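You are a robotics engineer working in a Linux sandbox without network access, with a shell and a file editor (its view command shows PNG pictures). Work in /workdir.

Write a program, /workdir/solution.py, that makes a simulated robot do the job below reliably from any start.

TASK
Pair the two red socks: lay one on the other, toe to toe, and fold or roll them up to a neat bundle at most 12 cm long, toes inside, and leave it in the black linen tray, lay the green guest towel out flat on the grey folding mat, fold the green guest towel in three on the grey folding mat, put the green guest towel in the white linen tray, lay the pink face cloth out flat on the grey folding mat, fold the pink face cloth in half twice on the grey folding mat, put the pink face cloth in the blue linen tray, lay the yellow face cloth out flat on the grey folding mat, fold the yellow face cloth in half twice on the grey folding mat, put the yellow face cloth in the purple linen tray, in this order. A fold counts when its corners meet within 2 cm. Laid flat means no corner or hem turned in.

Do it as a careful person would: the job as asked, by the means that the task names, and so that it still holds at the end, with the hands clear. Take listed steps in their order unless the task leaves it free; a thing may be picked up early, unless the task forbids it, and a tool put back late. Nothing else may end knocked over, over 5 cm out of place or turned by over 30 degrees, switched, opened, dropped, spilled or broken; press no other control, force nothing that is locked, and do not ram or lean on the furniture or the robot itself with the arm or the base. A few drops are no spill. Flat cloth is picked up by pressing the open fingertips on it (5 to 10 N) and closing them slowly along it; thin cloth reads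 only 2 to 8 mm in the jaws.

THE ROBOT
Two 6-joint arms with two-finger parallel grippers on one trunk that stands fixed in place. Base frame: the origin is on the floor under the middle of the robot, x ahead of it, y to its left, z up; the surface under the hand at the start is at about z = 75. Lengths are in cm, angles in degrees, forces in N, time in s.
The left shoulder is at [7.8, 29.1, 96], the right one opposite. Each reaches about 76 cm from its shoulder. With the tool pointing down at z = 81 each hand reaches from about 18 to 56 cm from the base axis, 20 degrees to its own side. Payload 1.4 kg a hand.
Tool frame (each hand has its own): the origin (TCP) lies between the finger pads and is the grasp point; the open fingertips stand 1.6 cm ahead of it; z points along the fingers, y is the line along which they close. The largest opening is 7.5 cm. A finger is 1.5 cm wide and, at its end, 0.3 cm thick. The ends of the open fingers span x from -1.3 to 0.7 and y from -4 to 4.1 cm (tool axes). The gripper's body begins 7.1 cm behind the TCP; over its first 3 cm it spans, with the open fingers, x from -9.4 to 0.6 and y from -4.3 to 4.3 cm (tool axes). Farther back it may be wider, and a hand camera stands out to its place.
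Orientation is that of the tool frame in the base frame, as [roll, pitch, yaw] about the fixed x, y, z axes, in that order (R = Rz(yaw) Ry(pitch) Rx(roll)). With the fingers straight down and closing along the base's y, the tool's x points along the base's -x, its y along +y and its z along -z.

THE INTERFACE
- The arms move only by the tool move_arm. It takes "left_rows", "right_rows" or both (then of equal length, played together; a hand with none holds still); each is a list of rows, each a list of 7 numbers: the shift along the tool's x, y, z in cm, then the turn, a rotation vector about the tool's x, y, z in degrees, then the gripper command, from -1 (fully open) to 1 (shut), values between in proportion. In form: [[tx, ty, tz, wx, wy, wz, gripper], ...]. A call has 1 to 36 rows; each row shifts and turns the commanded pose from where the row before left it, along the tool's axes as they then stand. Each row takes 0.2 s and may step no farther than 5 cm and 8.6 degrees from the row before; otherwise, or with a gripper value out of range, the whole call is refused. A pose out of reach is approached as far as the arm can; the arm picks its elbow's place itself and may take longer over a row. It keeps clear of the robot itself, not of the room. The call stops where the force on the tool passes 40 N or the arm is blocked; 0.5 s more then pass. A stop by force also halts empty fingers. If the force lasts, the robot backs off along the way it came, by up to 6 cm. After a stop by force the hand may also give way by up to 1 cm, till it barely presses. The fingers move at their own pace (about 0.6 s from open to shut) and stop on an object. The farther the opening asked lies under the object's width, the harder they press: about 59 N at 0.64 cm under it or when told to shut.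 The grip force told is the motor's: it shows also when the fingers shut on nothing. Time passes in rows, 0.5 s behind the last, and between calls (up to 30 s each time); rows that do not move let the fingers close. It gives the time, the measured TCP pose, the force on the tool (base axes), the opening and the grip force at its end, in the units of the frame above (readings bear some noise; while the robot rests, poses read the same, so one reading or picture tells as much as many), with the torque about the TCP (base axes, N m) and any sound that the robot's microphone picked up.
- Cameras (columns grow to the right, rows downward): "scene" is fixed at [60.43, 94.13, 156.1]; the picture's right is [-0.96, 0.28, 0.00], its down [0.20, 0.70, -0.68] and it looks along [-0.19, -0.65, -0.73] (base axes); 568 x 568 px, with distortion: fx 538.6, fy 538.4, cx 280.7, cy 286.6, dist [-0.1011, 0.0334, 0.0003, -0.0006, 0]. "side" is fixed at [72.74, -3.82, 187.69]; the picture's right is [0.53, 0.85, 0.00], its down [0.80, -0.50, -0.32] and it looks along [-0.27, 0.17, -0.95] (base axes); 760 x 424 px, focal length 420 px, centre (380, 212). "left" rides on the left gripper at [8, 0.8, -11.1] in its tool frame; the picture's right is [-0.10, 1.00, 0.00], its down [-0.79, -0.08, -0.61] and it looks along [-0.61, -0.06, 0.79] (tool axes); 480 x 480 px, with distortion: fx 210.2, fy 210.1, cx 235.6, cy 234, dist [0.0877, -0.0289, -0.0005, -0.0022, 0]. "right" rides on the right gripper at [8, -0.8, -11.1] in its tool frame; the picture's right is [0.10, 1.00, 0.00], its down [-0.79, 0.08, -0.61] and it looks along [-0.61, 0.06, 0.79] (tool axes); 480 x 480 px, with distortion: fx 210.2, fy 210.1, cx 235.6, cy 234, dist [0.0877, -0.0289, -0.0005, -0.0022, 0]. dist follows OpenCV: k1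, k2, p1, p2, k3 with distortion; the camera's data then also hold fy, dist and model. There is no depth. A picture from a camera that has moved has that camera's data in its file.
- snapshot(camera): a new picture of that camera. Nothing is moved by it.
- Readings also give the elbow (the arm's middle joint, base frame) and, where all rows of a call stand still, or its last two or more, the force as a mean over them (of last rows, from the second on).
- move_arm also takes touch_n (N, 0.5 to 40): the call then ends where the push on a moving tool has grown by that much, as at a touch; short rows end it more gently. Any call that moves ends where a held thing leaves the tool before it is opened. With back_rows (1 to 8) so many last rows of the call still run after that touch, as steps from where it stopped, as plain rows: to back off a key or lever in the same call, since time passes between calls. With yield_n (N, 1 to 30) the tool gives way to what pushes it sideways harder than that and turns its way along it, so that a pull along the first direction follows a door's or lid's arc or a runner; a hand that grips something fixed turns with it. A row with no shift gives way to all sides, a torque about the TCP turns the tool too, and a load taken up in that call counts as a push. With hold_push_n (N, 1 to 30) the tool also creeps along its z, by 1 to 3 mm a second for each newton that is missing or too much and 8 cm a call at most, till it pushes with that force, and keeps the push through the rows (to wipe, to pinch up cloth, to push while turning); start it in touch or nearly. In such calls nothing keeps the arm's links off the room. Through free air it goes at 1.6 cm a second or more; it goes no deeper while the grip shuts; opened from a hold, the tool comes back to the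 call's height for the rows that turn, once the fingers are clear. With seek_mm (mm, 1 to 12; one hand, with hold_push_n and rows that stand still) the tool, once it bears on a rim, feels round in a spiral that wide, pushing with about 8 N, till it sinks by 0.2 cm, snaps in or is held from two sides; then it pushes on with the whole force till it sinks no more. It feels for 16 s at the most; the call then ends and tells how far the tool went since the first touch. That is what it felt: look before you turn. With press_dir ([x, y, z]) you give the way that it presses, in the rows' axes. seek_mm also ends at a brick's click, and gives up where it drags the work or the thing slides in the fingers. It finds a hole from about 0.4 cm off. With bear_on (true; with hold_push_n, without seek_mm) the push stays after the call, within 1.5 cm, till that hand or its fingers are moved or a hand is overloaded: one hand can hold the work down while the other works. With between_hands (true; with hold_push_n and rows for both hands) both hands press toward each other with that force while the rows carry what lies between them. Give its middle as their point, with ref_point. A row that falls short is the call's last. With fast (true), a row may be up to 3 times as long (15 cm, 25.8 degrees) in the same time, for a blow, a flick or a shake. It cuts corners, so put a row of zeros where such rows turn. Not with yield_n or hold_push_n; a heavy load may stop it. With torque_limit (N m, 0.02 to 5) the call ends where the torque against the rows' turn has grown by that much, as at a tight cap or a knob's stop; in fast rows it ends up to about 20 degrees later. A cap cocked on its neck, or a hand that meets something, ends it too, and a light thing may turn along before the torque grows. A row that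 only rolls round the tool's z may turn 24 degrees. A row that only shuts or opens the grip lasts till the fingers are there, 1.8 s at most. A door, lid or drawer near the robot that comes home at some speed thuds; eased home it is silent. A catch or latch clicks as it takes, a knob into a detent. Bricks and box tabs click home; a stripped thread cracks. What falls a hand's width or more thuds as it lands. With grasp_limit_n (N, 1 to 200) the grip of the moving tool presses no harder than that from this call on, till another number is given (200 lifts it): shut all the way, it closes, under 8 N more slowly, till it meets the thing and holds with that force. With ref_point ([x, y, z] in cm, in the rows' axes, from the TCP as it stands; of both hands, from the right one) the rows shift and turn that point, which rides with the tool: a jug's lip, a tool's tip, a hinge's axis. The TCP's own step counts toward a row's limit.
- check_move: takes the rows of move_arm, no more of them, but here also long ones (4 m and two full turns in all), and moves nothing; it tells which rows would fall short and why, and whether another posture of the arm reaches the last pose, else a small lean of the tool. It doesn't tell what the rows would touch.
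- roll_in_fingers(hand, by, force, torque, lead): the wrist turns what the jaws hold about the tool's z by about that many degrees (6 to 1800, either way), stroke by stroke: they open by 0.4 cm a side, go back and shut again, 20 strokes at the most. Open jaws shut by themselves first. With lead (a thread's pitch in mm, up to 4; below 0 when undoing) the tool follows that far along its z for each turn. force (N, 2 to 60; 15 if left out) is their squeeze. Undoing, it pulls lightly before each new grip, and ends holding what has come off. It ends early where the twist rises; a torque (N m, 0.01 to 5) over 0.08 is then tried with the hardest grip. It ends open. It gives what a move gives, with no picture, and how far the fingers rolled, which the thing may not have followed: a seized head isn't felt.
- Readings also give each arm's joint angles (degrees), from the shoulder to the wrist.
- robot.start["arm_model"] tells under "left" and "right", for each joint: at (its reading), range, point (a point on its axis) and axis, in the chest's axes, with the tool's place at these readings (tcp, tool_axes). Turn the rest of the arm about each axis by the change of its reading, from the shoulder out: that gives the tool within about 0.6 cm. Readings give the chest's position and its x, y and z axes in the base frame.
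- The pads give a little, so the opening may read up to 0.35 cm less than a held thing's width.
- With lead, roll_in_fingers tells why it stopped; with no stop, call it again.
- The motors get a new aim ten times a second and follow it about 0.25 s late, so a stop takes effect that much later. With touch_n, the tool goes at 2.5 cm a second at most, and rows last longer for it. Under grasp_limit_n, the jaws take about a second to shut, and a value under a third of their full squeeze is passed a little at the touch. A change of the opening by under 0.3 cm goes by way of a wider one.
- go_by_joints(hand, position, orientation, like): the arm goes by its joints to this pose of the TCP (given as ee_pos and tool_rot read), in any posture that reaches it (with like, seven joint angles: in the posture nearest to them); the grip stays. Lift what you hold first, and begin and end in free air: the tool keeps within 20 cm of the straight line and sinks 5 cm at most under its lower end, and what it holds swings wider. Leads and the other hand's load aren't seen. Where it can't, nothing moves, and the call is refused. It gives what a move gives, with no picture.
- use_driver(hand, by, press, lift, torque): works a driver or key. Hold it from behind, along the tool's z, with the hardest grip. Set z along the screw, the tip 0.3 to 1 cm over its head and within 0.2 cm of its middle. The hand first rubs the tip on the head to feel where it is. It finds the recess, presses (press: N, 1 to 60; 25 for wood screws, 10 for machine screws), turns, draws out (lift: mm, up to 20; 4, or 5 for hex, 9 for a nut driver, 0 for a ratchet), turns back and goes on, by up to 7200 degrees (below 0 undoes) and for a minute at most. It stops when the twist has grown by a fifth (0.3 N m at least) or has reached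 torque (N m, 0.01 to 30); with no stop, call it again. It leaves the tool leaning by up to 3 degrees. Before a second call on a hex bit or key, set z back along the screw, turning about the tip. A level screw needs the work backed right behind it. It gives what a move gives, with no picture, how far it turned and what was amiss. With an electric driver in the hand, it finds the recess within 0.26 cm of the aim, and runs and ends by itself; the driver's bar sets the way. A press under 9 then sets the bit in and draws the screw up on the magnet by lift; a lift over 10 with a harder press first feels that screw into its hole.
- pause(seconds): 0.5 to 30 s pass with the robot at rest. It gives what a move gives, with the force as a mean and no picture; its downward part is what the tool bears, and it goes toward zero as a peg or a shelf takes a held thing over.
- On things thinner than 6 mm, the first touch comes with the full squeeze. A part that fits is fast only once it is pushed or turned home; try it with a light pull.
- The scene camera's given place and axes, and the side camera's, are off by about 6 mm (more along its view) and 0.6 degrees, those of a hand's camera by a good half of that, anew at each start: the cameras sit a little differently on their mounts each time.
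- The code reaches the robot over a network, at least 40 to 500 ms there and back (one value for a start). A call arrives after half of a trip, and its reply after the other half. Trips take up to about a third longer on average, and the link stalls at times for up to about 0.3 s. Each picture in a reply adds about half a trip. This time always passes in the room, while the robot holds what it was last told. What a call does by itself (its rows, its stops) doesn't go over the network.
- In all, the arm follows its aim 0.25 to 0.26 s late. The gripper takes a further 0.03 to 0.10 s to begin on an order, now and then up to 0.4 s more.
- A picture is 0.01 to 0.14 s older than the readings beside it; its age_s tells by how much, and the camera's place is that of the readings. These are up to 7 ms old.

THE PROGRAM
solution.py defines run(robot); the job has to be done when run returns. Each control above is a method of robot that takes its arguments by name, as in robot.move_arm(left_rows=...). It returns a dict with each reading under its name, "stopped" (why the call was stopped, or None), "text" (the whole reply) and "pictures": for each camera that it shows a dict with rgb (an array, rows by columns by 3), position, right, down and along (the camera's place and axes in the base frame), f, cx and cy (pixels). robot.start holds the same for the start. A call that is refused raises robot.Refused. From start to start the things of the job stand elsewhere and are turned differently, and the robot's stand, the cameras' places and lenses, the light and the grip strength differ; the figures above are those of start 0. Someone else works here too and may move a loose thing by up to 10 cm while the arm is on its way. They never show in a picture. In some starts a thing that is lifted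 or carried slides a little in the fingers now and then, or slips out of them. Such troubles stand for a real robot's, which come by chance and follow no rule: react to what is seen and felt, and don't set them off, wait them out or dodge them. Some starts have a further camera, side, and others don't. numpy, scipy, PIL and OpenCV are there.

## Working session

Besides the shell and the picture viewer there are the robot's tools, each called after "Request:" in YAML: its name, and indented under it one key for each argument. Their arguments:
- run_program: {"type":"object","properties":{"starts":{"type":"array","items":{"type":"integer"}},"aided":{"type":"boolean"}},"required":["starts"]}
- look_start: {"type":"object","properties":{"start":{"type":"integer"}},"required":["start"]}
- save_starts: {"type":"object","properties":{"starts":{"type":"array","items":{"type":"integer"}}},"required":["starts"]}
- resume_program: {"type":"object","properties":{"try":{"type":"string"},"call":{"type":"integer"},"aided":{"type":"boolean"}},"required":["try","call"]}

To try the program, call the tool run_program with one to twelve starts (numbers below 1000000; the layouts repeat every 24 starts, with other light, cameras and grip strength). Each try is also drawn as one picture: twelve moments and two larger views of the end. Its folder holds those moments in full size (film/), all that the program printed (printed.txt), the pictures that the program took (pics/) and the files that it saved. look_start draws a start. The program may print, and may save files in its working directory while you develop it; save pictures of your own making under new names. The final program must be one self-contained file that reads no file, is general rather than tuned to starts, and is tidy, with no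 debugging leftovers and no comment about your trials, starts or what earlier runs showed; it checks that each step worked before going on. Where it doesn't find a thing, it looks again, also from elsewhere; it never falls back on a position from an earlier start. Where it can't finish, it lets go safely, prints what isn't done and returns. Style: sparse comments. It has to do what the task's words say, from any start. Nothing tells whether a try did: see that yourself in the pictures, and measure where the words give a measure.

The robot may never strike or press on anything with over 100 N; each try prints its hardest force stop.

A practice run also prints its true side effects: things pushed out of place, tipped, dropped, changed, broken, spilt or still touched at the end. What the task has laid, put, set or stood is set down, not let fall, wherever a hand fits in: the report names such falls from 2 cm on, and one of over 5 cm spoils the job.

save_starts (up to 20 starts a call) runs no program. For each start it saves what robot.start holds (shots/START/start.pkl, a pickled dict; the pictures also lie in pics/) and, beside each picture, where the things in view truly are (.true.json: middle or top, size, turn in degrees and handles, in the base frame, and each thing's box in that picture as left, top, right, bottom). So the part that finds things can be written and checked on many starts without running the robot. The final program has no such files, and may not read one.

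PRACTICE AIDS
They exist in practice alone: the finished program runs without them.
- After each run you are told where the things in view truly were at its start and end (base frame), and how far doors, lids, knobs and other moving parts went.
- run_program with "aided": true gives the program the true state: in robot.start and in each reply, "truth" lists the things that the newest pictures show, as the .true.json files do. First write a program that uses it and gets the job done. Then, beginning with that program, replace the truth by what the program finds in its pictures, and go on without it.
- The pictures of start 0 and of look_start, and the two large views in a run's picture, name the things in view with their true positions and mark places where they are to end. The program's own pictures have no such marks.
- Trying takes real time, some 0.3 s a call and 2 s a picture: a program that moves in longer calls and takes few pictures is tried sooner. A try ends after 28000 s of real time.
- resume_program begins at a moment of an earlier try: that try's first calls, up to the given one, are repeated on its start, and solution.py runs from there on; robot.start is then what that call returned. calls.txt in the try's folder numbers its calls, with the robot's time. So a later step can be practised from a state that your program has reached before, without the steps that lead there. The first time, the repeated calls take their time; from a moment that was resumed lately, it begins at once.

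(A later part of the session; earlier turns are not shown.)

```bash
cd /workdir; cat src/f_hands.py src/i_socks.py src/j_job.py
```

```text
# ---------------------------------------------------------------- handling cloth

HOVER = 4.0
EMPTY_GAP = 0.09
FINGER_EDGES = np.array([(x, 0.3 + 0.31 * back, -back) for back in (0, 1.6, 3.2, 5.1, 7.1) for x in (0.7, -1.3 - 0.46 * back)])
BODY_EDGES = np.array(list(itertools.product((0.6, -4.4, -9.4), (-4.8, 4.8), (-8.7, -11.7))))
TRAY_SIZES = {"black": (16.0, 16.0), "white": (30.0, 17.2), "blue": (15.8, 15.8), "purple": (15.8, 15.8)}


def spaced(points, step=7.0):
    """The polyline after its first point, with no leg longer than `step`."""
    return [p for a, b in zip(points, points[1:]) for p in np.linspace(a, b, math.ceil(norm(b - a) / step + 1e-6) + 1)[1:]]


def cheapest(plans):
    return min(plans, key=lambda plan: plan[0])


class Spot:
    """Where to pinch: one finger lands on `point`, on so many layers, the other `opening` farther toward the heading
    `out`, which may be missed by `give` degrees. The cloth there is to go to `ends`, turned by `turn`, and flipped if
    `over`. The outer finger dips by `dip` degrees, to get under the cloth's edge. `mark` is a corner to aim by, `haul`
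    how far the whole piece is drawn along first, `least` the opening at which the fingers stop, and `lean` the
    hand's best lean with its leeway."""

    def __init__(self, point, out, give, opening, layers=1, dip=4.0, ends=None, turn=0.0, over=False, mark=None,
                 haul=(0, 0), least=0.0, lean=(0, 35), push=None, squeeze=9.0, slide=0.0):
        self.point, self.out, self.give, self.opening, self.layers, self.dip = point, out, give, opening, layers, dip
        self.ends, self.turn, self.over = point if ends is None else ends, turn, over
        self.mark, self.haul, self.least, self.lean = mark, vec(*haul), least, lean
        self.push, self.squeeze, self.slide = push or 3.0 + layers, squeeze, slide
        self.gap, self.drop = opening / math.cos(math.radians(dip)), opening / 2 * math.tan(math.radians(dip))
        self.height = max(self.drop + 0.35 * (dip > 12), 0.45 * layers - 0.1 - self.drop)

    def spin(self, out):
        """How far a hand that closed along `out` has to turn."""
        return self.turn - (out - self.out) * (2 if self.over else 1)

    def choices(self, hand, crowding):
        """Fingertip places, axes, costs and closing headings."""
        off, side, lean = (a.ravel() for a in np.meshgrid(
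            np.linspace(-self.give, self.give, 2 * math.ceil(self.give / 12) + 1), (90, -90),
            (0, 7, -7, 14, -14, 21, -21, 27, 32, 37, 41)))
        out = self.out + off
        yaw, ways = out + side, np.c_[np.cos(np.radians(out)), np.sin(np.radians(out))]
        tips, Rs = raised(self.point + ways * (self.slide or self.opening / 2), MAT_Z + self.height), tipped(-ways, self.dip) @ tool_frame(yaw, lean)
        edges = np.concatenate([(FINGER_EDGES + (0, self.gap / 2, 0)) * (1, s, 1) for s in (1, -1)] + [BODY_EDGES])
        twist = wrap(yaw - heading(self.point - arm_base(hand)))
        later = twist + self.spin(out) + heading(self.point - arm_base(hand)) - heading(self.ends - arm_base(hand))
        cost = (0.5 * (off / max(self.give, 12)) ** 2 + ((lean - self.lean[0]) / self.lean[1]) ** 2 + (twist / 200) ** 2
                + (np.maximum(np.abs(later) - 95, 0) / 40) ** 2 + crowding(tips[:, None] + edges @ Rs.swapaxes(1, 2) + 0.25 * edges * UP))
        return tips, Rs, cost, out


class Grip:
    """How a hand takes hold of a spot."""

    def __init__(self, spot, tip, axes, out):
        self.spot, self.tip, self.axes, self.out = spot, tip, axes, out
        self.ends, self.yaw = spot.ends, heading(-perp(axes[:2, 1]))

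    def turned(self, share):
        """Upright axes after that share of the turn that the spot asks for."""
        return tool_frame(self.yaw + share * self.spot.spin(self.out))

    def spun(self, share, dip=None):
        """The same for a hand that keeps its lean, and its dip if no other is given."""
        axes = self.axes if dip is None else tipped(toward(self.out), self.spot.dip - dip) @ self.axes
        return rot(UP * share * self.spot.spin(self.out)) @ axes


class Hands(Rig):
    """Looks at cloth and trays, pinches cloth and lets it go."""

    def __init__(self, robot):
        super().__init__(robot)
        self.trays = {colour: Tray(colour, size) for colour, size in TRAY_SIZES.items()}
        self.looks, self.other_cloth, self.missed, self.doubts = {h: 0 for h in HANDS}, [], [], 0
        self.stacked = []  # where the cloth's corners were last laid on each other

    def on_mat(self, x, y):
        return self.world.x[:2] + toward(self.world.x[2]) * x + toward(self.world.x[2] + 90) * y

    def overhang(self, pts):
        rel = (pts - self.world.x[:2]) @ rot([0, 0, self.world.x[2]])[:2, :2]
        return (np.abs(rel) - np.array(MAT_SIZE) / 2).max(-1)

    def found_trays(self):
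        return [tray for tray in self.trays.values() if tray.centre is not None]

    def tray_room(self, pts):
        return np.min([np.full(pts.shape[:-1], 99.0)] + [tray.beyond(pts) for tray in self.found_trays()], 0)

    def crowding(self, edges):
        """The cost of putting a hand down, for many sets of points on it."""
        low, room = edges[..., 2] < RIM_Z + 0.5, self.tray_room(edges[..., :2])
        cost = BLOCKED * ((low & (room < 0.6)).any(1) & (low & (room > -1.1)).any(1))
        for patch in self.other_cloth:
            solid = cv2.dilate(cv2.erode(patch.value, np.ones((5, 5))), np.ones((9, 9)))
            cost = cost + 6.0 * (low & (patch.at(edges[..., :2], solid) > 0.3)).any(1)
        return cost

    # looking

    def get_bearings(self):
        """Finds the mat, which the cameras are set by, and the trays."""
        pictures = self.robot.start["pictures"]
        if self.world.find_mat([self.mask_arms(View("scene", pictures["scene"]))]) < 0.25:
            self.travel({})
            pictures = {name: self.robot.snapshot(camera=name)["pictures"][name] for name in ("scene",) + HANDS}
            if self.world.find_mat([self.mask_arms(View(*item)) for item in pictures.items()]) < 0.12:
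                raise Failed("can't find the grey folding mat")
        views = [self.view_of(name, pictures[name], tips=name in HANDS) for name in ("scene",) + HANDS]
        for tray in self.trays.values():
            self.spot_tray(tray, views[:1])

    def viewpoint(self, pts, heights):
        """The hand and pose that show these places best."""
        yaw, lean, z = (a.ravel() for a in np.meshgrid(np.arange(-150, 151, 15.0), (0, 6, 12, 19, 27, 36), heights))
        Rs, ahead = tool_frame(yaw, lean), np.c_[np.cos(np.radians(yaw)), np.sin(np.radians(yaw))]
        camera = Rs @ vec(8, 0, -11.1 - TIP)
        near, far = ((z - TIP + camera[:, 2] - MAT_Z) * np.tan(np.radians(lean + a)) for a in (-7, 28))
        across = ahead[:, ::-1] * [-1, 1]
        u, v = ahead @ pts.T, across @ pts.T
        place = (ahead * (u.max(1) + u.min(1) - near - far)[:, None] + across * (v.max(1) + v.min(1))[:, None]) / 2
        tips = np.c_[place - camera[:, :2], z - TIP]
        cost = 0.25 * np.maximum(np.ptp(u, axis=1) - (far - near), 0) + (lean / 20) ** 2 + np.abs(heights[0] - z) / 20
        options = []
        for h in HANDS:
            turn = np.degrees(np.arccos(np.clip(((Rs * self.aim(h)[1]).sum((1, 2)) - 1) / 2, -1, 1)))
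            effort = turn / 300 + np.linalg.norm(tips - self.aim(h)[0], axis=1) / 120
            total, chosen = self.choose({h: (tips, Rs, cost + effort)})
            options.append((total, h, tip_pose(tips[chosen[h]], Rs[chosen[h]])))
        return min(options, key=lambda o: o[0])[1:]

    def view_over(self, pts, heights=(104, 101, 97)):
        hand, pose = self.viewpoint(pts, heights)
        self.travel({hand: pose})
        self.looks[hand] += 1
        return self.look(hand, tips=self.looks[hand] < 3 and self.gap(hand) > 7.3)

    def sweep(self):
        """Ever more views of the table: the fixed camera's, then those of the hands from above."""
        views = [self.look("scene")]
        yield views
        for shift in ((0, 0), (26, 18), (26, -18), (0, -34), (0, 42), (30, 40)):
            views.append(self.view_over(rectangle(self.on_mat(*shift), 0, (26, 36))))
            yield views

    def spot_tray(self, tray, views):
        score, *place = tray.locate(views, self.on_mat(12, 25), 42)
        if score > 0.2:
            tray.centre, tray.yaw = place
        return score > 0.2

    def find_tray(self, colour):
        tray, views = self.trays[colour], self.sweep()
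        while True:
            for _ in range(2 * (tray.centre is not None)):
                before, view = tray.centre, self.view_over(tray.corners(3))
                seen = tray.update([view])
                self.robot.keep("tray", [view]); self.robot.say("tray", colour, seen, tray.centre, tray.yaw, self.robot.tray_error(tray))  #DEV
                if not seen:
                    break
                if norm(tray.centre - before) < 5:
                    return tray
            if not any(self.spot_tray(tray, more) for more in views):
                raise Failed(f"can't find the {colour} linen tray")

    def search(self, colour):
        """Pieces of that colour anywhere on the table."""
        middle = self.on_mat(8, 8)
        for views in self.sweep():
            found = [o for o in Patch(views, colour, middle, 58, CLOTH_Z + 1, 0.5).outlines(20)
                     if 12 < o.centre[0] < 82 and o.centre[1] < middle[1] + 52]
            if found:
                return found
        raise Failed(f"can't find anything {colour}")

    def survey(self, colour, around=None, z=CLOTH_Z):
        """Whole outlines of the pieces of that colour, looked for first around the given places."""
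        for attempt in range(3):
            if around is None or attempt:
                found = self.search(colour)
                around = np.concatenate([o.pts for o in found if o.area > 0.3 * found[0].area])
            views, centre, focus = [], (around.max(0) + around.min(0)) / 2, around
            for _ in range(3):
                views.append(self.view_over(focus))
                found = Patch(views, colour, centre, 40, z).outlines()
                found = [o for o in found if o.area > 0.25 * found[0].area and o.distance(around).min() < 20]
                hidden = [o.hidden for o in found if len(o.hidden) > 3]
                if not hidden:
                    break
                focus = np.concatenate([h + d for h in hidden for d in rectangle(vec(0, 0), 0, (10, 10))])
            if found:
                self.other_cloth = [Patch(views, c, centre, 40, CLOTH_Z, 0.5) for c in CLOTH_COLOURS if c != colour]
                for tray in self.found_trays():
                    if tray.beyond(found[0].pts).min() < 8:
                        tray.update(views, 0.4)
                self.robot.keep(colour, views, found)  #DEV
                return found
        raise Failed(f"can't get a look at anything {colour}")

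    # pinching

    def misses(self, point):
        return sum(norm(point - p) < 4.5 for p in self.missed)

    def plan_pinch(self, spots):
        """The cost, and each hand's grip."""
        choices = {h: spot.choices(h, self.crowding) for h, spot in spots.items()}
        cost, chosen = self.choose({h: c[:3] for h, c in choices.items()}, rise=HOVER)
        return cost, {h: Grip(spots[h], choices[h][0][i], choices[h][1][i], choices[h][3][i]) for h, i in chosen.items()}

    def reach_down(self, outline, grips, hover):
        """Sets the open fingers down after a close look at each spot. False if the cloth has moved or they are stopped."""
        if self.travel({h: tip_pose(g.tip + hover * UP, g.axes) for h, g in grips.items()}):
            self.missed += [g.spot.point for g in grips.values()]
            return False
        downs, patch = {}, outline.patch
        for h, g in grips.items():
            close = Patch([self.look(h, own=False)], patch.colour, g.tip[:2], 8, patch.z)
            shift, off = patch.shift_to(close, g.tip[:2])
            self.robot.keep("close", close.views); self.robot.say("close", h, shift, off, "yaw/lean", g.yaw, math.degrees(math.acos(min(1, -g.axes[2, 2]))))  #DEV
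            if off > 0.15 or norm(shift) > 2.7:
                shift, self.doubts = 0 * shift, self.doubts + 1
                if self.doubts < 3:
                    return False
            self.command[h] = self.reading(h)
            downs[h] = [(*tip_pose(g.tip + at(shift, hover * t), g.axes), jaws(g.spot.gap)) for t in (0.75, 0.47, 0.2, 0)]
        self.doubts = 0
        if self.play(downs) or any(g.spot.dip > 12 and self.tip(h)[2] > g.tip[2] + 1.4 for h, g in grips.items()):
            self.missed += [g.spot.point for g in grips.values()]
            self.let_go(grips)
            return False
        self.robot.say("down", *[x for h in grips for x in (self.tip(h), self.force(h))])  #DEV
        return True

    def bear_down(self, tracks, push, **options):
        """Plays tracks that press on the cloth, and notes where that has left the hands."""
        why = self.play(tracks, onward=2, hold_push_n=push, **options)
        for h in tracks:
            p = self.reading(h)[0]
            self.command[h] = at((p + self.command[h][0]) / 2, p[2] - 0.4), self.command[h][1]
        return why

    def nip(self, grips):
        """The outer finger sweeps the edge up against the inner one."""
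        tracks, shares = {}, np.r_[0, 0, 0, np.linspace(0, 1, 6 + 3 * any(g.spot.dip > 12 for g in grips.values())), 1, 1, 1]
        for h, g in grips.items():
            (p, R), grip = self.aim(h), self.grip[h]
            sweep, fall = -toward(g.out) * (g.spot.dip != 0) * g.spot.opening / 2, max(g.spot.drop - 0.15 * g.spot.layers, 0.0)
            tracks[h] = [(p + at(sweep * a, -min(abs(g.spot.drop) * a, fall)), R, grip + (jaws(g.spot.least) - grip) * b)
                         for a, b in zip(shares[1:], shares)]
        return self.bear_down(tracks, max(g.spot.push for g in grips.values()), grasp_limit_n=g.spot.squeeze)

    def scoop(self, grips):
        """The outer finger slides in under all layers, like a spatula, before the jaws close."""
        (h, g), = grips.items()
        (p, R), slide = self.aim(h), at(toward(g.out), 0) * g.spot.slide
        track = [(p - slide * t, R, self.grip[h]) for t in np.r_[0, 0, 0, np.linspace(0, 1, 7), 1]]
        why = self.bear_down({h: track}, g.spot.push, press_dir=[float(v) for v in -R[2]])
        self.robot.track("slid", h); self.robot.extra_look(grips)  #DEV
        closing = np.r_[np.linspace(self.grip[h], jaws(0.3), 6)[1:], [jaws(0.3)] * 3]
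        return why or self.play({h: [(*self.aim(h), grip) for grip in closing]}, grasp_limit_n=g.spot.squeeze)

    def pinch(self, outline, grips, hover=HOVER):
        """Takes the grips. False, with open hands, if missed."""
        if not self.reach_down(outline, grips, hover):
            return False
        why = self.scoop(grips) if any(g.spot.slide for g in grips.values()) else self.nip(grips)
        for h, g in grips.items():
            g.tip = self.tip(h)
        self.robot.pinched(grips)  #DEV
        if not why and self.holding(grips):
            self.missed = []
            return True
        self.missed += [g.spot.point for h, g in grips.items() if why or not self.holding([h])]
        self.let_go(grips)
        return False

    def holding(self, hands):
        return all(self.grip[h] > 0.85 and self.gap(h) > EMPTY_GAP and self.now[h + "_gripper_force"] > 2 for h in hands)

    def let_go(self, hands, opening=3.0, away=None, rise=5.0):
        """Opens the fingers, draws each hand `away` level with the cloth, and lifts it along its pads."""
        paths, grips = {}, {}
        for h in hands:
            (p, R), shift = self.aim(h), away[h] if away else vec(0, 0)
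            back = rise * (UP - R[:, 1] * R[2, 1]) / (1 - R[2, 1] ** 2)
            paths[h] = [(p + TIP * R[:, 2] + at(shift * a, 0) + back * b, R) for a, b in ((0.5, 0), (1, 0.06), (1, 0.3), (1, 0.65), (1, 1))]
            grips[h] = min(self.grip[h], jaws(opening + self.gap(h) * (self.grip[h] > 0.85)))
        ways = self.route(paths)[1]
        self.play({h: [(*pose, grips[h]) for pose in [self.aim(h)] * 2 + ways[h]] for h in hands}, onward=2)

    def stand_down(self):
        """Sets down whatever is still held and takes the hands out of the way."""
        for h in HANDS:
            if self.holding([h]):
                tip, place = self.tip(h), self.on_mat(0, 12 * SIDE[h])
                way = [tip, at(tip, max(tip[2], CRUISE_Z)), at(place, CRUISE_Z), at(place, MAT_Z + 3)]
                way = way if self.overhang(tip[:2]) > 0 else [tip, at(tip, MAT_Z + 3)]
                self.go(self.route({h: [(p, self.aim(h)[1]) for p in spaced(way)]})[1], 2.0, onward=4)
            if self.grip[h] > 0.85 or self.tip(h)[2] < CRUISE_Z - 5:
                self.let_go([h], 7.0)
        self.travel({})
# ---------------------------------------------------------------- socks

SOCK_AREA, SOCK_LENGTH = 182.0, 31.0
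SOCK_BITE = 2.0


def flat_sock(outline, most):
    """The piece as a sock, if it is as long as one and covers at most `most` times as much."""
    if not 0.75 < outline.area / SOCK_AREA < most or outline.length() < 0.8 * SOCK_LENGTH:
        return None
    sock = Sock(outline)
    return sock if abs(sock.length - SOCK_LENGTH) < 2.5 else None


class Valet(Folder):
    """Pairs the socks, too."""

    def end_spot(self, end, way, bite, lip, layers=1, dip=4.0, **more):
        bite += 0.6 * self.misses(end)
        return Spot(end - bite * way, heading(way), 25, bite + lip, layers, dip, **more), bite

    def plan_stack(self, top, low):
        """Cost and grips for laying one sock on the other by toe and cuff."""
        spots = []
        for end, way, goal, goal_way, bite, past in ((top.cuff, top.leg, low.cuff, low.leg, SOCK_BITE, 0.9),
                                                     (top.toe, top.foot, low.toe, low.foot, SOCK_BITE + 0.4, 1.5)):
            spot, bite = self.end_spot(end, way, bite, 1.2, turn=wrap(heading(goal_way) - heading(way)))
            spot.ends = goal - (bite - past) * goal_way
            spots.append(spot)
        plans = []
        for hands in (HANDS, HANDS[::-1]):
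            cost, grips = self.plan_pinch(dict(zip(hands, spots)))
            cost += self.route({h: [(at(g.ends, MAT_Z + 1.2), g.turned(1))] for h, g in grips.items()})[0]
            plans.append((cost + abs(spots[0].turn) / 20, grips, top, low))
        return cheapest(plans)

    def stack(self, socks):
        """Lifts one sock by its ends and trails it onto the other, heel first. False if that can't be done."""
        cost, grips, top, low = min((self.plan_stack(*pair) for pair in (socks, socks[::-1])),
                                    key=lambda plan: plan[0] + norm(plan[3].bend - self.on_mat(-6, 0)) / 3)
        self.robot.say("stack", cost, top.bend, low.bend)  #DEV
        if cost >= BLOCKED:
            return False
        if self.pinch(top.outline, grips):
            heel = at(low.bend - sum(g.ends for g in grips.values()) / 2, 0)
            sag, heel, paths = norm(heel), unit(heel), {}
            for h, g in grips.items():
                end = at(g.ends, MAT_Z + 1.2)
                stops = [g.tip, g.tip + heel * 2 + UP * (sag + 5), end + heel * (sag + 3) + UP * (sag + 4), end + heel * 1.5 + UP * 0.8]
                paths[h] = [(p, g.turned(min(1, k / 5))) for k, p in enumerate(
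                    [p for a, b in zip(stops, stops[1:]) for p in np.linspace(a, b, 4)[1:]] + [end])]
            self.carry(paths, 3.0)
            self.let_go(grips)
        return True

    def straighten(self, outline, lane):
        """Takes a sock, or a tangle of both, by one end and lays it across the mat, toe to the right."""
        P, plans = outline.pts, []
        for p in (P[i] for i in np.unravel_index(spatial.distance.cdist(P, P).argmax(), (len(P),) * 2)):
            way = unit(p - outline.cells[np.linalg.norm(outline.cells - p, axis=1) < 6].mean(0))
            spot = self.end_spot(p, way, 3.0, 1.0)[0]
            plans += [self.plan_pinch({h: spot}) for h in HANDS if self.misses(p) < 2]
        cost, grips = cheapest(plans + [(BLOCKED, None)])
        grips = grips if cost < BLOCKED else self.any_hold(outline)
        if self.pinch(outline, grips):
            self.drape(grips, SOCK_LENGTH, (lane,), (90, 270))

    def fold_socks(self, outline, plan, height):
        """One fold of the pair; the outline after it."""
        for _ in range(3):
            cost, grips = self.plan_over([plan(outline)])
            done = cost < BLOCKED and self.turn_over(outline, grips, height, 0.75)
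            before, outline = outline, self.survey("red", outline.pts, CLOTH_Z + 0.8)[0]
            self.robot.socks("fold", outline)  #DEV
            if done and outline.length() < 0.75 * before.length():
                return outline
            if abs(outline.length() - before.length()) > 2.5:
                break
        raise Upset("the socks won't fold")

    def bundle(self, pair):
        """Folds the feet onto the legs, then the heels over the toes. Returns the outline."""
        def feet(outline):
            sock = Sock(outline)
            spot, bite = self.end_spot(sock.toe, sock.foot, 3.6, 1.2, 2, self.robot.vary("toedip", 7.0, 13.0), least=0.4)
            inner = perp(sock.leg) * np.sign(cross(sock.leg, sock.foot))
            spot.ends = sock.bend + sock.leg * (norm(sock.toe - sock.bend) - bite - self.robot.vary("short", 2.3, 3.3)) + self.robot.vary("inner", 0.3, 1.0) * inner
            spot.turn = wrap(heading(sock.leg) - heading(-sock.foot))
            return spot

        def heels(outline):
            rel = outline.cells - outline.centre
            along = (rel @ pair.leg)[np.abs(cross(pair.leg, rel)) < 1]
            spot, _ = self.end_spot(outline.centre + pair.leg * along.min(), -pair.leg, 3.0, 1.6, 4, self.robot.vary("heeldip", 12.0, 18.0), least=0.5)
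            spot.ends = outline.centre + pair.leg * (along.max() - self.robot.vary("cover", 0.8, 2.0))
            return spot

        outline = self.fold_socks(self.fold_socks(pair.outline, feet, 1.5), heels, 2.6)
        if outline.length() > 11.8 + self.slack:
            raise Upset("the bundle is too long")
        return outline

    def plan_bundle(self, outline, ways, tray):
        """Cost and grips that sweep up all layers of the bundle, by a hand that leans as it has to at the tray."""
        plans, leans = [], vec(0, 7, 14, 21, 27, 32, 37)
        for h, (out, penalty) in itertools.product(HANDS, ways):
            way, rel = tray.centre - arm_base(h), outline.cells - outline.centre
            middle = tray.centre - unit(way) * np.clip(norm(way) - 63, 0, 2.0)
            cost, chosen = self.choose({h: (np.array([at(middle, MAT_Z + 1.5)] * len(leans)), tool_frame(heading(way), leans), leans / 20)})
            reach = (rel @ out)[np.abs(cross(out, rel)) < 1].max() - self.robot.vary("bbite", 5.4)
            spot = Spot(outline.centre + reach * out, heading(out), 10, self.robot.vary("bbite", 5.4) + 1.3, 4, self.robot.vary("bdip", 22.0),
                        least=0.5, lean=(leans[chosen[h]], 7), push=self.robot.vary("bpush", 6.0), squeeze=self.robot.vary("squeeze", 7.0))
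            own, grips = self.plan_pinch({h: spot})
            bearing = heading(outline.centre - arm_base(h))
            spot.turn = heading(way) - bearing - wrap(grips[h].yaw - bearing) + grips[h].out - spot.out
            grips[h].ends = middle + (reach + 0.5) * toward(spot.out + spot.turn)
            own += self.route({h: [(at(grips[h].ends, MAT_Z + 1.6), grips[h].spun(1))]})[0]
            plans.append((own + cost / 2 + penalty, grips, spot.out + spot.turn, reach - (rel @ out).min() + 1.5))
        return cheapest(plans)

    def stow_bundle(self, outline, pair):
        """Carries the bundle shut, and sets it down in the black tray."""
        tray, inner = self.find_tray("black"), perp(pair.leg) * np.sign(cross(pair.leg, pair.foot))
        ways = ((inner, 0.0), (-inner, 1.0))
        for _ in range(3):
            cost, grips, way, hang = self.plan_bundle(outline, ways, tray)
            self.robot.say("bundle", cost, hang, *[x for h, g in grips.items() for x in (h, g.out, g.yaw, g.spot.lean[0], math.degrees(math.acos(-g.axes[2, 2])), g.spot.turn)])  #DEV
            if self.pinch(outline, grips, hover=6):
                break
            outline = self.survey("red", outline.pts, CLOTH_Z + 1.0)[0]
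            if outline.length() > 11.8 + self.slack:
                raise Upset("the bundle has come open")
        else:
            raise Upset("can't get hold of the bundle")
        self.robot.plan = {}; self.robot.extra_look(grips)  #DEV
        self.lay_in(grips, tray, way, hang, 4)
        outline = self.survey("red", tray.corners(), CLOTH_Z + 1.2)[0]
        self.robot.socks("stowed", outline)  #DEV
        if outline.length() > 14.5 + self.slack or tray.beyond(outline.pts).max() > 1.5 + self.slack:
            raise Upset("the bundle isn't neatly in its tray")

    def do_socks(self):
        around, self.slack, afresh = self.world.mat(shrink=2), self.robot.vary("sockslack", 0.0), False
        for _ in range(16):
            pieces = self.survey("red", around)[:2]
            self.robot.socks("look", pieces[0])  #DEV
            socks = [None if afresh else flat_sock(piece, 1.2 if len(pieces) == 2 else 1.45) for piece in pieces]
            around, afresh = np.concatenate([self.world.mat(shrink=2)] + [piece.pts for piece in pieces]), False
            try:
                if len(pieces) == 1 and socks[0]:
                    return self.stow_bundle(self.bundle(socks[0]), socks[0])
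                if not (len(pieces) == 2 and all(socks) and self.stack(socks)):
                    k = socks.index(None) if None in socks else int(np.argmax([piece.centre[0] for piece in pieces]))
                    rest = pieces[k - 1].centre - self.on_mat(0, 0)
                    self.straighten(pieces[k], -3 if len(pieces) == 1 else -7 if rest[0] > 0 else 9)
                elif not self.missed:
                    around = min(pieces, key=lambda piece: norm(piece.centre - self.tip("left")[:2] / 2 - self.tip("right")[:2] / 2)).pts
            except Upset as upset:
                self.robot.say("UPSET", upset)  #DEV
                self.stand_down()
                self.slack, afresh, around = self.slack + 0.3, True, None
        raise Failed("the red socks won't make a neat bundle")
# ---------------------------------------------------------------- the job

LINENS = (Linen("green", "guest towel", (39.3, 25.2), "white"), Linen("pink", "face cloth", (24.5, 24.5), "blue"),
          Linen("yellow", "face cloth", (24.5, 24.5), "purple"))


def run(robot):
    valet = Valet(robot)
    steps = [("pairing the red socks and leaving them in the black tray", valet.do_socks)]
    steps += [(f"folding the {linen.name} and putting it in the {linen.tray} tray", functools.partial(valet.do_linen, linen))
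              for linen in LINENS]
    try:
        valet.get_bearings()
        while steps:
            steps[0][1]()
            steps.pop(0)
    except (Failed, Upset, robot.Refused) as trouble:
        print(f"Stopped: {trouble}. Not done: {'; '.join(name for name, _ in steps)}.")
    valet.stand_down()
```

```bash
cd /workdir; cat src/dev.py src/x_dev.py src/x_t.py src/x_base.py; cat src/g_cloth.py
```

```text
import os, pickle, time, json, traceback
class TimeUp(BaseException): pass
TRAYNAME={'black':'linen sock','white':'linen towel','blue':'linen pink','purple':'linen yellow'}
def plain(v):
    if isinstance(v,np.ndarray): return np.round(v,2).tolist()
    if isinstance(v,(np.floating,float)): return round(float(v),3)
    if isinstance(v,(np.integer,np.bool_)): return v.item()
    if isinstance(v,dict): return {k:plain(x) for k,x in v.items()}
    if isinstance(v,(list,tuple)): return [plain(x) for x in v]
    return v
def fold_error(stage,C,quad):
    """oracle: how far corners that should meet are apart"""
    C=C[:,:2]; D=np.linalg.norm(C[:,None]-C,axis=-1)
    if stage=='half': return min(max(D[0,1],D[2,3]),max(D[1,2],D[0,3]))
    if stage=='quarter': return D.max()
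    if stage=='third': return np.linalg.norm(quad[:,None]-C,axis=-1).min(1).max()
    pairs=[(0,1),(2,3)] if D[0,1]+D[2,3]<D[1,2]+D[0,3] and abs(D[0,1]-25)<4 else [(1,2),(3,0)]
    d=np.sort(np.linalg.norm(C[:,None]-quad,axis=-1).min(1)); return max(d[1],abs(d[2]-13),abs(d[3]-13))
class Tap:
    """dev only: records every call"""
    def __init__(self, robot, cap=1e9):
        self.r=robot; self.start=robot.start; self.Refused=robot.Refused; self.t0=time.time(); self.time=robot.start.get('time_s',0); self.cap=cap
        self.f=open('log.pkl','wb'); self.out=open('say.txt','w'); self.n=0; self.P={}; self.V={}; self.plan={}
        self.no=int(os.getcwd().split('start')[-1].split('_')[0]); self.T={}; self.take(robot.start); self.k=0; self.rng=np.random.default_rng(self.no+int(self.t0)%1000*1000)
        self.use_oracle=False
    def take(self,r):
        k=0
        for t in r.get('truth',[]):
            n=t['name']
            if n=='red sock': n+=str(k); k+=1
            self.T[n]=t
    def __getattr__(self, name):
        def call(**kw):
            if time.time()-self.t0>self.cap: raise TimeUp()
            r=getattr(self.r,name)(**kw); self.n+=1
            self.take(r)
            if 'time_s' in r: self.time=r['time_s']
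            pickle.dump((name,kw,{k:v for k,v in r.items() if k!='pictures'},time.time()-self.t0),self.f); self.f.flush()
            if name=='move_arm':
                w=[l for l in r['text'].split('\n') if not l.startswith(('time_s','left_','right_','chest','left joints allow','right joints allow','stops so far')) and 'changed by as much' not in l]
                if w: self.say('   !',' | '.join(w).replace(', approached as far as the arm can','')[:200])
            return r
        return call
    def say(self,*a):
        f=lambda x:np.round(x,2 if np.size(x)==1 else 1).tolist() if isinstance(x,(np.ndarray,float,np.floating)) else x
        print('[#%d %.0f/%.0f]'%(self.n,self.time,time.time()-self.t0),*[str(f(x)).replace(', ',',') for x in a],file=self.out,flush=True)
    def off(self):
        return at(self.rig.world.x[:2]-np.array(self.T['grey folding mat']['top'][:2]),0)
    def true(self,name,key='own_corners'):
        return np.array(self.T[name][key])+self.off() if name in self.T and 'grey folding mat' in self.T else None
    def tray_error(self,tray):
        t=self.true(TRAYNAME[tray.colour],'top')
        return None if t is None else tray.centre-t[:2]
    def keep(self,tag,views,found=(),**more):
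        self.k+=1; os.makedirs('v',exist_ok=True)
        vs=[]
        for view in views:
            d={k:v for k,v in view.__dict__.items() if k not in('ch','free')}; d['free']=np.packbits(view.free>0.5); d['cast']=self.rig.world.cast.get(view.name); vs.append(d)
        pickle.dump(dict(views=vs,mat=self.rig.world.x[:3].copy(),T=dict(self.T),n=self.n,pts=[o.pts for o in found],z=found[0].patch.z if found else 75.7,**more),open('v/%03d_%s.pkl'%(self.k,tag),'wb'))
    def extra_look(self,hands,cam=None):
        if self.P.get('extra'):
            for h in ([cam] if cam else hands): self.keep('extra',[self.rig.look(h,own=False)])
    def vary(self,name,*options,names=None):
        if name in self.P: return options[names.index(self.P[name])] if names else self.P[name]
        if name not in self.V:
            i=self.rng.integers(len(options)); self.V[name]=(i,names[i] if names else options[i])
        return options[self.V[name][0]]
    def fresh(self,*names):
        self.V={k:v for k,v in self.V.items() if names and k not in names}
    def result(self,**kw):
        kw.update(k=self.k,no=self.no,n=self.n,t=self.time,V={k:v[1] for k,v in self.V.items()})
        print(json.dumps(plain(kw)),file=open('res.jsonl','a'))
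    def oracle(self,linen,rated,known):
        C=self.true(linen.name)
        if C is None: return self.say('   cand',[round(p,2) for c,p in rated if p>0.15])
        pickle.dump((self.k,linen.colour,known),open('known.pkl','ab'))
        d=[np.linalg.norm(C[:,:2]-c.point,axis=1).min() for c,_ in rated]
        self.say('   cand',[(round(p,2),round(float(x),1)) for (c,p),x in zip(rated,d) if p>0.15 or x<2])
    def pinched(self,grips):
        f=self.rig; self.say('shut',*[x for h in grips for x in (f.tip(h),f.force(h),f.gap(h),f.now[h+'_gripper_force'])])
        for h,g in grips.items():
            self.result(what='pinch',hand=h,gap=f.gap(h),tip=g.tip,point=g.spot.point,out=g.out,opening=g.spot.opening,dip=g.spot.dip,layers=g.spot.layers,force=f.force(h),height=g.spot.height,over=g.spot.over,lean=math.degrees(math.acos(min(1,-g.axes[2,2]))))
    def planned(self,stage,linen,outline,cost,grips,way):
        self.say('PLAN',stage,cost,list(grips or ()),way,{k:v[1] for k,v in self.V.items()})
        self.plan=dict(colour=linen.colour,q0=outline.quad(),C0=self.true(linen.name),way=way,cost=cost,k0=self.k,grips={h:(g.spot.point,g.spot.ends,g.out) for h,g in (grips or {}).items()})
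    def note(self,stage,linen,outline,verdict=None,**more):
        q=outline.quad(); C=self.true(linen.name); err=None; t=self.T.get(linen.name,{})
        if C is not None and stage not in('flat','again'):
            err=fold_error({'stowed':'third' if linen.colour=='green' else 'quarter'}.get(stage,stage.split('_')[-1]),C,q)
        self.say('NOTE',stage,verdict,sides(q),'misfit',outline.misfit(q),'off',off_square(q,more.get('size',linen.size)),'err',err,t.get('lies_open'),t.get('top_z'),C)
        tray=self.rig.trays[linen.tray]
        self.result(what=stage,name=linen.name,C=C,quad=q,misfit=outline.misfit(q),err=err,verdict=verdict,open=t.get('lies_open'),top=t.get('top_z'),
                    tray=(tray.centre,tray.yaw),F=self.true(linen.name,'corners'),**(self.plan if stage!='flat' else {}),**more)
        if self.use_oracle and err is not None: return err<self.use_oracle+1.8*(linen.colour=='green') or stage=='stowed'
        return verdict
    def own(self,colour):
        return self.true({'green':'green guest towel','pink':'pink face cloth','yellow':'yellow face cloth'}.get(colour,'x'))
    def drifted(self,outline,grips,shifts):
        C,C0=self.own(outline.patch.colour),self.plan.get('C0')
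        if C is None or C0 is None: return
        for h,g in grips.items():
            i=np.linalg.norm(C0[:,:2]-g.spot.mark,axis=1).argmin(); d=(C-C0)[i,:2]-g.spot.haul
            self.say('drift true',h,d,'seen',shifts.get(h)); self.result(what='drift',true=d,seen=shifts.get(h),haul=g.spot.haul,way=self.plan['way'],hand=h,outline=C0[i,:2]-g.spot.mark)
    def ended(self,outline,grips):
        self.result(what='ended',C=self.own(outline.patch.colour),tips={h:self.rig.tip(h) for h in grips},gaps={h:self.rig.gap(h) for h in grips},colour=outline.patch.colour)
    def corner_looks(self,outline,ways):
        if not self.P.get('corners'): return
        q=outline.quad()
        for way in ways:
            k=corner_facing(q,way); v=self.rig.view_over(rectangle(q[k]+3*unit(q.mean(0)-q[k]),0,(3,3)),(90,93,87))
            self.keep('corner',[v],[outline],quad=q,corner=k)
    def track(self,tag,h):
        C=self.own(self.plan.get('colour'))
        if C is None: return
        self.say('TRACK',tag,'spread %.1f'%np.linalg.norm(C[:,None]-C,axis=-1).max(),C-self.rig.tip(h) if tag!='stowed' else C-at(C.mean(0),75.4))
        self.result(what='track',tag=tag,C=C,tip=self.rig.tip(h),colour=self.plan['colour'])
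    def peek(self,h,grip):
        self.keep('peek',[self.rig.look(h,own=False)],point=grip.spot.point,out=grip.out,opening=grip.spot.opening,tip=self.rig.tip(h),colour=self.plan['colour']); self.track('peek',h)
    def open_corner(self,outline):
        C=self.own(outline.patch.colour); return unit(C[:,:2].mean(0)-outline.centre) if C is not None else vec(1,0)
    def rehearse(self,linen,outline,size,layers,handles):
        f=self.rig
        def pick():
            self.fresh()
            return handles if layers==3 or self.rng.random()<0.7 else ((handles[1][0],0.0),)+handles[2:]
        for _ in range(self.P.get('rehearse',0)):
            q=outline.quad(); k=sides(q).argmax(); t=Tray('x',(16,16) if layers==4 else (30,17)); t.centre=q.mean(0); t.yaw=heading(q[(k+1)%4]-q[k])
            hs=pick()[:1]; cost,grips,way,hang=f.plan_stow(q,hs,layers,t); self.V['side']=(0,int(hs[0][0] is not handles[0][0]))
            self.planned('rehearse',linen,outline,cost,grips,toward(way))
            if cost>=BLOCKED: break
            if f.pinch(outline,grips):
                f.stacked=[]; self.track('shut',*grips); f.moved_tray=lambda *a:0.0
                try: f.lay_in(grips,t,way,hang,layers)
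                finally: del f.moved_tray
                outline=f.inspect(linen,outline.pts,size,layers,'mat_quarter' if layers==4 else 'mat_third')
                if layers==4: self.corner_looks(outline,[self.open_corner(outline)])
            else: outline=f.inspect(linen,outline.pts,size,layers,'again')
        return outline,pick()
    def socks(self,stage,outline):
        T=None
        if 'red sock1' in self.T: T=np.array([np.r_[self.true('red sock%d'%k),[self.true('red sock%d'%k,'neck')]] for k in (0,1)])
        self.say('SOCKS',stage,outline.area,outline.length(),None if T is None else np.linalg.norm(T[0]-T[1],axis=1))
        self.result(what='sock'+stage,T=T,area=outline.area,length=outline.length(),centre=outline.centre,F=[self.true('red sock%d'%k,'corners') for k in (0,1)] if T is not None else None)
def run(robot):
    tap=Tap(robot,CAP); f=Valet(tap); tap.rig=f; tap.use_oracle=ORACLE; tap.P.update(FIXED)
    try:
        f.get_bearings()
        tap.say('trays',*[x for t in f.found_trays() for x in (t.colour,t.centre,tap.tray_error(t))])
        for name,job in [('socks',f.do_socks)]*(1+(tap.no in TWICE))+[(L.name,functools.partial(f.do_linen,L)) for L in (LINENS[:1]*ROUNDS if tap.no in TOWEL else LINENS[1:]*ROUNDS)]:
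            try: tap.say('JOB',name); job(); tap.say('DONE',name)
            except Exception: tap.say('FAILED',traceback.format_exc()[-600:]); f.stand_down()
        f.stand_down(); tap.say('END')
    except (Exception,TimeUp): tap.say('ABORT',traceback.format_exc()[-300:])
CAP=3900; ORACLE=3.0; FIXED=dict(extra=1,corners=1,sockslack=2.5,peek=1,rehearse=2); TOWEL=(122,125,128,130); ROUNDS=5; TWICE=(121,124,126,132)
OPT={39:{},40:{}}
def trial(f,tap):
    run=int(os.getcwd().split('/')[-1][:3]); tap.use_oracle=30; tap.P.update(corners=0,extra=1,run=4.0,open=4.0); tap.P.update(OPT[run]); P=tap.P; tap.cap=400; f.slack=3
    o=f.survey('red',f.world.mat(shrink=4),CLOTH_Z+0.8)[0]; tap.socks('fold',o)
    class pair: pass
    T=tap.true('red sock0'); pair.leg=unit(perp(T[2,:2]-T[3,:2])); pair.leg*=np.sign(pair.leg[1]); pair.foot=-perp(pair.leg)*np.sign(-perp(pair.leg)@(T[3,:2]-T[2,:2]))
    tap.say('pair',pair.leg,pair.foot); f.stow_bundle(o,pair)
import base64, zlib
class Exp(Valet):
    def restore(self):
        s=pickle.loads(zlib.decompress(base64.b64decode(STATES[self.robot.no]))); w=self.world
        w.x=np.array(s['x']); w.info=np.frombuffer(s['info'],np.float32).reshape(45,45).astype(float); w.cast={k:np.array(v) for k,v in s['cast'].items()}; w.fixed=s['fixed']
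        w.info+=1e-3*np.eye(45)
        for c,(p,y) in s['trays'].items(): self.trays[c].centre,self.trays[c].yaw=None if p is None else np.array(p),y
        self.looks={h:3 for h in HANDS}; self.slack=0.5
    def C(self): return self.robot.true(self.L.name)
    def peek(self,tag,cams):
        for c in cams: self.robot.keep(tag,[self.look(c,**({'own':False} if c in HANDS else {}))])
        self.robot.say('PEEK',tag,self.C(),*[x for h in cams if h in HANDS for x in (h,self.tip(h),self.gap(h),self.force(h))])
    def see(self,tag,around=None,layers=1):
        o=self.survey(self.L.colour,self.world.mat(shrink=4) if around is None else around,CLOTH_Z+0.25*(layers-1))[0]
        self.robot.say('SEE',tag,self.C(),sides(o.quad()),self.robot.T[self.L.name].get('top_z')); return o
def run(robot):
    tap=Tap(robot,1500); f=Exp(tap); tap.rig=f; f.restore(); f.L=LINENS[tap.no%3]
    try: trial(f,tap)
    except (Exception,TimeUp): tap.say('ABORT',traceback.format_exc()[-500:])
# ---------------------------------------------------------------- laying out

CORNER_BITE = 3.0  # from a corner's tip to the inner finger


class Linen:
    def __init__(self, colour, kind, size, tray):
        self.colour, self.name, self.size, self.tray = colour, f"{colour} {kind}", size, tray
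        self.diagonal = math.hypot(*size)


class Spreader(Hands):
    """Opens crumpled cloth and lays it flat on the mat."""

    def corner_spot(self, corner, give, **more):
        bite = CORNER_BITE + 0.8 * self.misses(corner.point)
        if any(norm(corner.point - p) < 4 for p in self.stacked) and not self.misses(corner.point):
            # with the outer finger clear of the mat only the top layer is swept up
            more.update(layers=2, dip=-3.0, push=3.0)
        return Spot(corner.point - bite * toward(corner.out), corner.out, give, bite + 0.6, **more)

    def pair_spots(self, left, right):
        """Spots for two corners, with the turn that brings each to point outward when the cloth is laid."""
        spots, turn = {}, wrap(self.world.x[2] + 90 - heading(left.point - right.point))
        for h, c in zip(HANDS, (left, right)):
            out = wrap(SIDE[h] * (c.out + turn) - 90) + 90
            twist = SIDE[h] * ((125 if out > 60 else -55) - out)
            spots[h] = self.corner_spot(c, 40, ends=self.on_mat(0, 12 * SIDE[h]), turn=turn + twist)
        return spots

    def any_hold(self, outline, bound_for=None):
        """Grips for one hand wherever the piece can be reached."""
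        inner = outline.cells[::max(1, len(outline.cells) // 40)]
        spots = [Spot(p, heading(p - outline.centre), 90, 4.5, 2, 0.0) for p in inner[outline.distance(inner) > 1.0]]
        hands = [h for h in HANDS if bound_for is None or norm(bound_for - arm_base(h)) < 62] or HANDS
        plans = [(*self.plan_pinch({h: s}), s.point) for s in spots for h in hands]
        cost, grips, _ = min(plans, key=lambda p: p[0] + 3 * self.misses(p[2]) - norm(p[2] - outline.centre) / 10,
                             default=(BLOCKED, None, None))
        if cost >= BLOCKED:
            raise Failed(f"can't reach the {outline.patch.colour} cloth")
        return grips

    def next_hold(self, linen, outline, expected, spent, pairs):
        """The grips, for one hand or two, that promise to open the cloth most; `spent` places were just held together."""
        (long, short), options = linen.size, []
        rated = [(c, c.chance(expected) * 0.5 ** self.misses(c.point)) for c in outline.corners()]
        self.robot.oracle(linen, rated, expected)  #DEV
        for i, (a, chance) in enumerate(rated):
            worth = 0.12 * chance + 0.001 * norm(a.point - outline.centre) * 0.5 ** self.misses(a.point)
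            options += [(worth, {h: self.corner_spot(a, 60)}) for h in HANDS]
            for b, its_chance in rated[:i * pairs]:
                d = norm(a.point - b.point)
                on_edge = outline.distance(np.linspace(a.point, b.point, 12)).max() < 2.5
                worth = 0.3 if d > long + 1.5 else 1.0 if d > long - 4 and on_edge else 0.45 if d > short + 1.5 else 0.35
                if long > short + 5 and d < short + 1.5:
                    worth = 0.05 if on_edge and d > short - 4 else 0.2
                if all(any(norm(c.point - p) < 4 for p in spent) for c in (a, b)):
                    worth *= 0.3
                if d > 12:
                    options += [(worth * chance * its_chance, self.pair_spots(*pair)) for pair in ((a, b), (b, a))]
        best = (0.003, None)
        for worth, spots in sorted(options, key=lambda o: -o[0]):
            if worth <= best[0]:
                break
            cost, grips = self.plan_pinch(spots)
            if len(spots) == 2:
                a, b = (spots[h].point for h in HANDS)
                lane = min(norm(p - q) if (p - q) @ (q - base) > 0 else abs(cross(unit(q - base), p - q))
                           for p, q, base in ((a, b, arm_base("right")), (b, a, arm_base("left"))))
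                cost += (wrap(heading(a - b) - 90) / 70) ** 2 + BLOCKED * (lane < 8.3)
            if cost < BLOCKED:
                best = max(best, (worth / (1 + 0.08 * cost + (cost / 5) ** 4), grips), key=lambda o: o[0])
        return best[1] or self.any_hold(outline)

    def drape(self, grips, length, lanes=(0, -3, 3), ways=range(0, 360, 15)):
        """Lets cloth hang from one hand and lays it on the mat, trailing. Returns where its two ends should be."""
        (hand, grip), = grips.items()
        best = (1e9,)
        for way, share, x, y in itertools.product(ways, (1.0, 0.85, 0.7), lanes, (-8, -4, 0, 4, 8)):
            half = toward(way) * share * (length - 2) / 2
            ends = self.on_mat(x, y) + np.array([-half, half])
            own = np.linalg.norm(ends - arm_base(hand), axis=1)
            both = np.linalg.norm(ends[np.argsort(-ends[:, 1])] - [arm_base(h) for h in HANDS], axis=1)
            beyond = np.r_[self.overhang(ends) + 1, own - 55, 24 - own, both - 52, 23 - ends[:, 0], 2 * (5 - self.tray_room(ends))]
            cost = (np.maximum(beyond, 0).sum() + 14 * (1 - share) + 3 * toward(way)[0] ** 2 + abs(x - lanes[0]) / 3
                    + norm(ends[0] - grip.tip[:2]) / 40)
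            best = min(best, (cost, way, ends), key=lambda o: o[0])
        _, way, (tail, head) = best
        facing = heading(head - arm_base(hand)) + wrap(way + 90 - heading(head - arm_base(hand)), 180)
        top = at(tail - 2 * toward(way), MAT_Z + length - 1)
        up = spaced([grip.tip, grip.tip + 5 * UP, at(grip.tip + 0.2 * (top - grip.tip), MAT_Z + 18), top])
        down = spaced([top, at(head - 2 * toward(way), MAT_Z + 2.5), at(head, MAT_Z + 1.2)])
        twist = wrap(facing - heading(head - arm_base(hand))) - wrap(grip.yaw - heading(grip.tip[:2] - arm_base(hand)))
        frames = [tool_frame(heading(p[:2] - arm_base(hand)) + wrap(grip.yaw - heading(grip.tip[:2] - arm_base(hand))) + t * twist)
                  for p, t in zip(up, np.linspace(0, 1, len(up)))]
        self.carry({hand: list(zip(up + down, frames + [tool_frame(facing)] * len(down)))}, 4.5)
        self.let_go(grips)
        return [head + 2 * toward(way), tail]

    def berth(self, span, depth):
        """Where on the mat to set down the middle between two hands that hold the near edge."""
        room = max(0.0, (MAT_SIZE[1] - span) / 2 - 3.7)
        x, y = (5.6 if span > 30 else 5.0) - depth / 2, np.clip(-self.world.x[1], -room, room)
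        while y > -room - 1.7 and self.tray_room(self.on_mat(x, y + span / 2)) < (5.3 if span > 30 else 14.5):
            y -= 0.25
        return at(self.on_mat(x, y), MAT_Z + 0.9)

    def abreast(self, grips, middles, spans, shares=1):
        """Paths for two hands, by the points between them, their distance and the share of the turn made."""
        angle = heading(grips["left"].tip - grips["right"].tip)
        turn, (spans, shares) = wrap(self.world.x[2] + 90 - angle), (np.broadcast_to(a, len(middles)) for a in (spans, shares))
        return {h: [(m + at(toward(angle + t * turn), 0) * s * SIDE[h] / 2, grips[h].turned(t))
                    for m, s, t in zip(middles, spans, shares)] for h in HANDS}

    def hoist(self, grips, top, span):
        """Lifts cloth with both hands till it hangs across the robot's front."""
        start = (grips["left"].tip + grips["right"].tip) / 2
        up = spaced([start, start + 4 * UP, at(start + 0.3 * (top - start), MAT_Z + 16), top], 6)
        self.carry(self.abreast(grips, up, span, np.linspace(0, 1, len(up))), 4.0)

    def spread(self, grips, width, depth):
        """Lifts cloth by two corners, draws it taut and lays it down trailing. Returns where those corners lie."""
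        span, behind = norm(grips["left"].tip - grips["right"].tip) - 1.0, at(toward(self.world.x[2]), 0)
        top = self.berth(max(span, width - 4), depth) + behind * (depth + 0.5) + UP * (depth - 0.5)
        self.hoist(grips, top, span)
        if self.holding(HANDS):
            self.carry(self.abreast(grips, [top] * 3, np.linspace(span, math.hypot(width, depth) - 2, 4)[1:]), 1.0, touch_n=5.0)
            span = norm(self.tip("left") - self.tip("right")) - 0.8
        self.robot.say("taut", span, self.gap("left"), self.gap("right"))  #DEV
        span = min(span, MAT_SIZE[1] - 6.5)
        end = self.berth(max(span, width - 4), depth)
        self.carry(self.abreast(grips, [top] + spaced([top, end + 3 * behind + 1.5 * UP, end], 6), span))
        held = [self.tip(h)[:2] + toward(self.world.x[2] + 125 * SIDE[h]) * 2 for h in HANDS if self.holding([h])]
        self.let_go(HANDS, 2.4, {h: toward(self.world.x[2] + 145 * SIDE[h]) * self.robot.vary("comb", 2.6) for h in HANDS})
        return held

    def clear_mat(self):
        """Moves aside other linen that has strayed onto the mat. False if there is none."""
        for patch in self.other_cloth:
            for piece in patch.outlines(30):
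                if (self.overhang(piece.cells) < 0.3).sum() * patch.cell ** 2 > 6:
                    piece = self.survey(patch.colour, piece.pts)[0]
                    place = min((self.on_mat(*p) for p in ((0, -34), (27, -20), (27, 6))), key=lambda p: norm(p - piece.centre))
                    grips = self.any_hold(piece, place)
                    self.robot.say("clear", patch.colour, piece.centre, place)  #DEV
                    if self.pinch(piece, grips):
                        (h, grip), = grips.items()
                        way = spaced([grip.tip, grip.tip + 24 * UP, at(place, MAT_Z + 24), at(place, MAT_Z + 5)])
                        self.carry({h: [(p, grip.turned(0)) for p in way]})
                        self.let_go(grips)
                    return True
        return False

    def lies_flat(self, linen, outline, slack):
        quad = outline.quad()
        self.robot.note("flat", linen, outline)  #DEV
        return (outline.misfit(quad) < 0.98 + slack and off_square(quad, linen.size) < 1.5 + 2 * slack
                and self.overhang(quad).max() < 1.5)

    def lay_out(self, linen, afresh):
        """Brings the linen flat onto the mat, `afresh` even if it seems to lie so, and returns its outline."""
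        expected, spent, two_handed, folded = self.stacked * afresh, [], 0, afresh
        around = self.world.mat(shrink=3) if afresh else None
        for turn in range(50):
            outline = self.survey(linen.colour, around)[0]
            around = outline.pts
            if turn % 4 < 2 and self.overhang(outline.centre) < 0 and self.clear_mat():
                continue
            if not afresh and self.lies_flat(linen, outline, np.interp(turn, (6, 24), (0, 0.5))):
                return outline
            self.robot.fresh()  #DEV
            self.stacked = expected if afresh or folded and outline.area < 0.62 * np.prod(linen.size) else []
            grips = self.next_hold(linen, outline, expected, spent, two_handed < 4 + 4 * (outline.area > 0.88 * np.prod(linen.size)))
            self.robot.say("hold", *[x for h, g in grips.items() for x in (h, g.spot.point, g.out, g.spot.turn)])  #DEV
            if self.pinch(outline, grips):
                two_handed, afresh, around = (two_handed + 1) * (len(grips) == 2), False, self.world.mat(shrink=3)
                expected = self.spread(grips, *linen.size) if two_handed else self.drape(grips, linen.diagonal)
                spent = expected if two_handed else []
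                if self.stacked and not two_handed:
                    expected = expected[:1]
        raise Failed(f"the {linen.name} won't lie flat")
```

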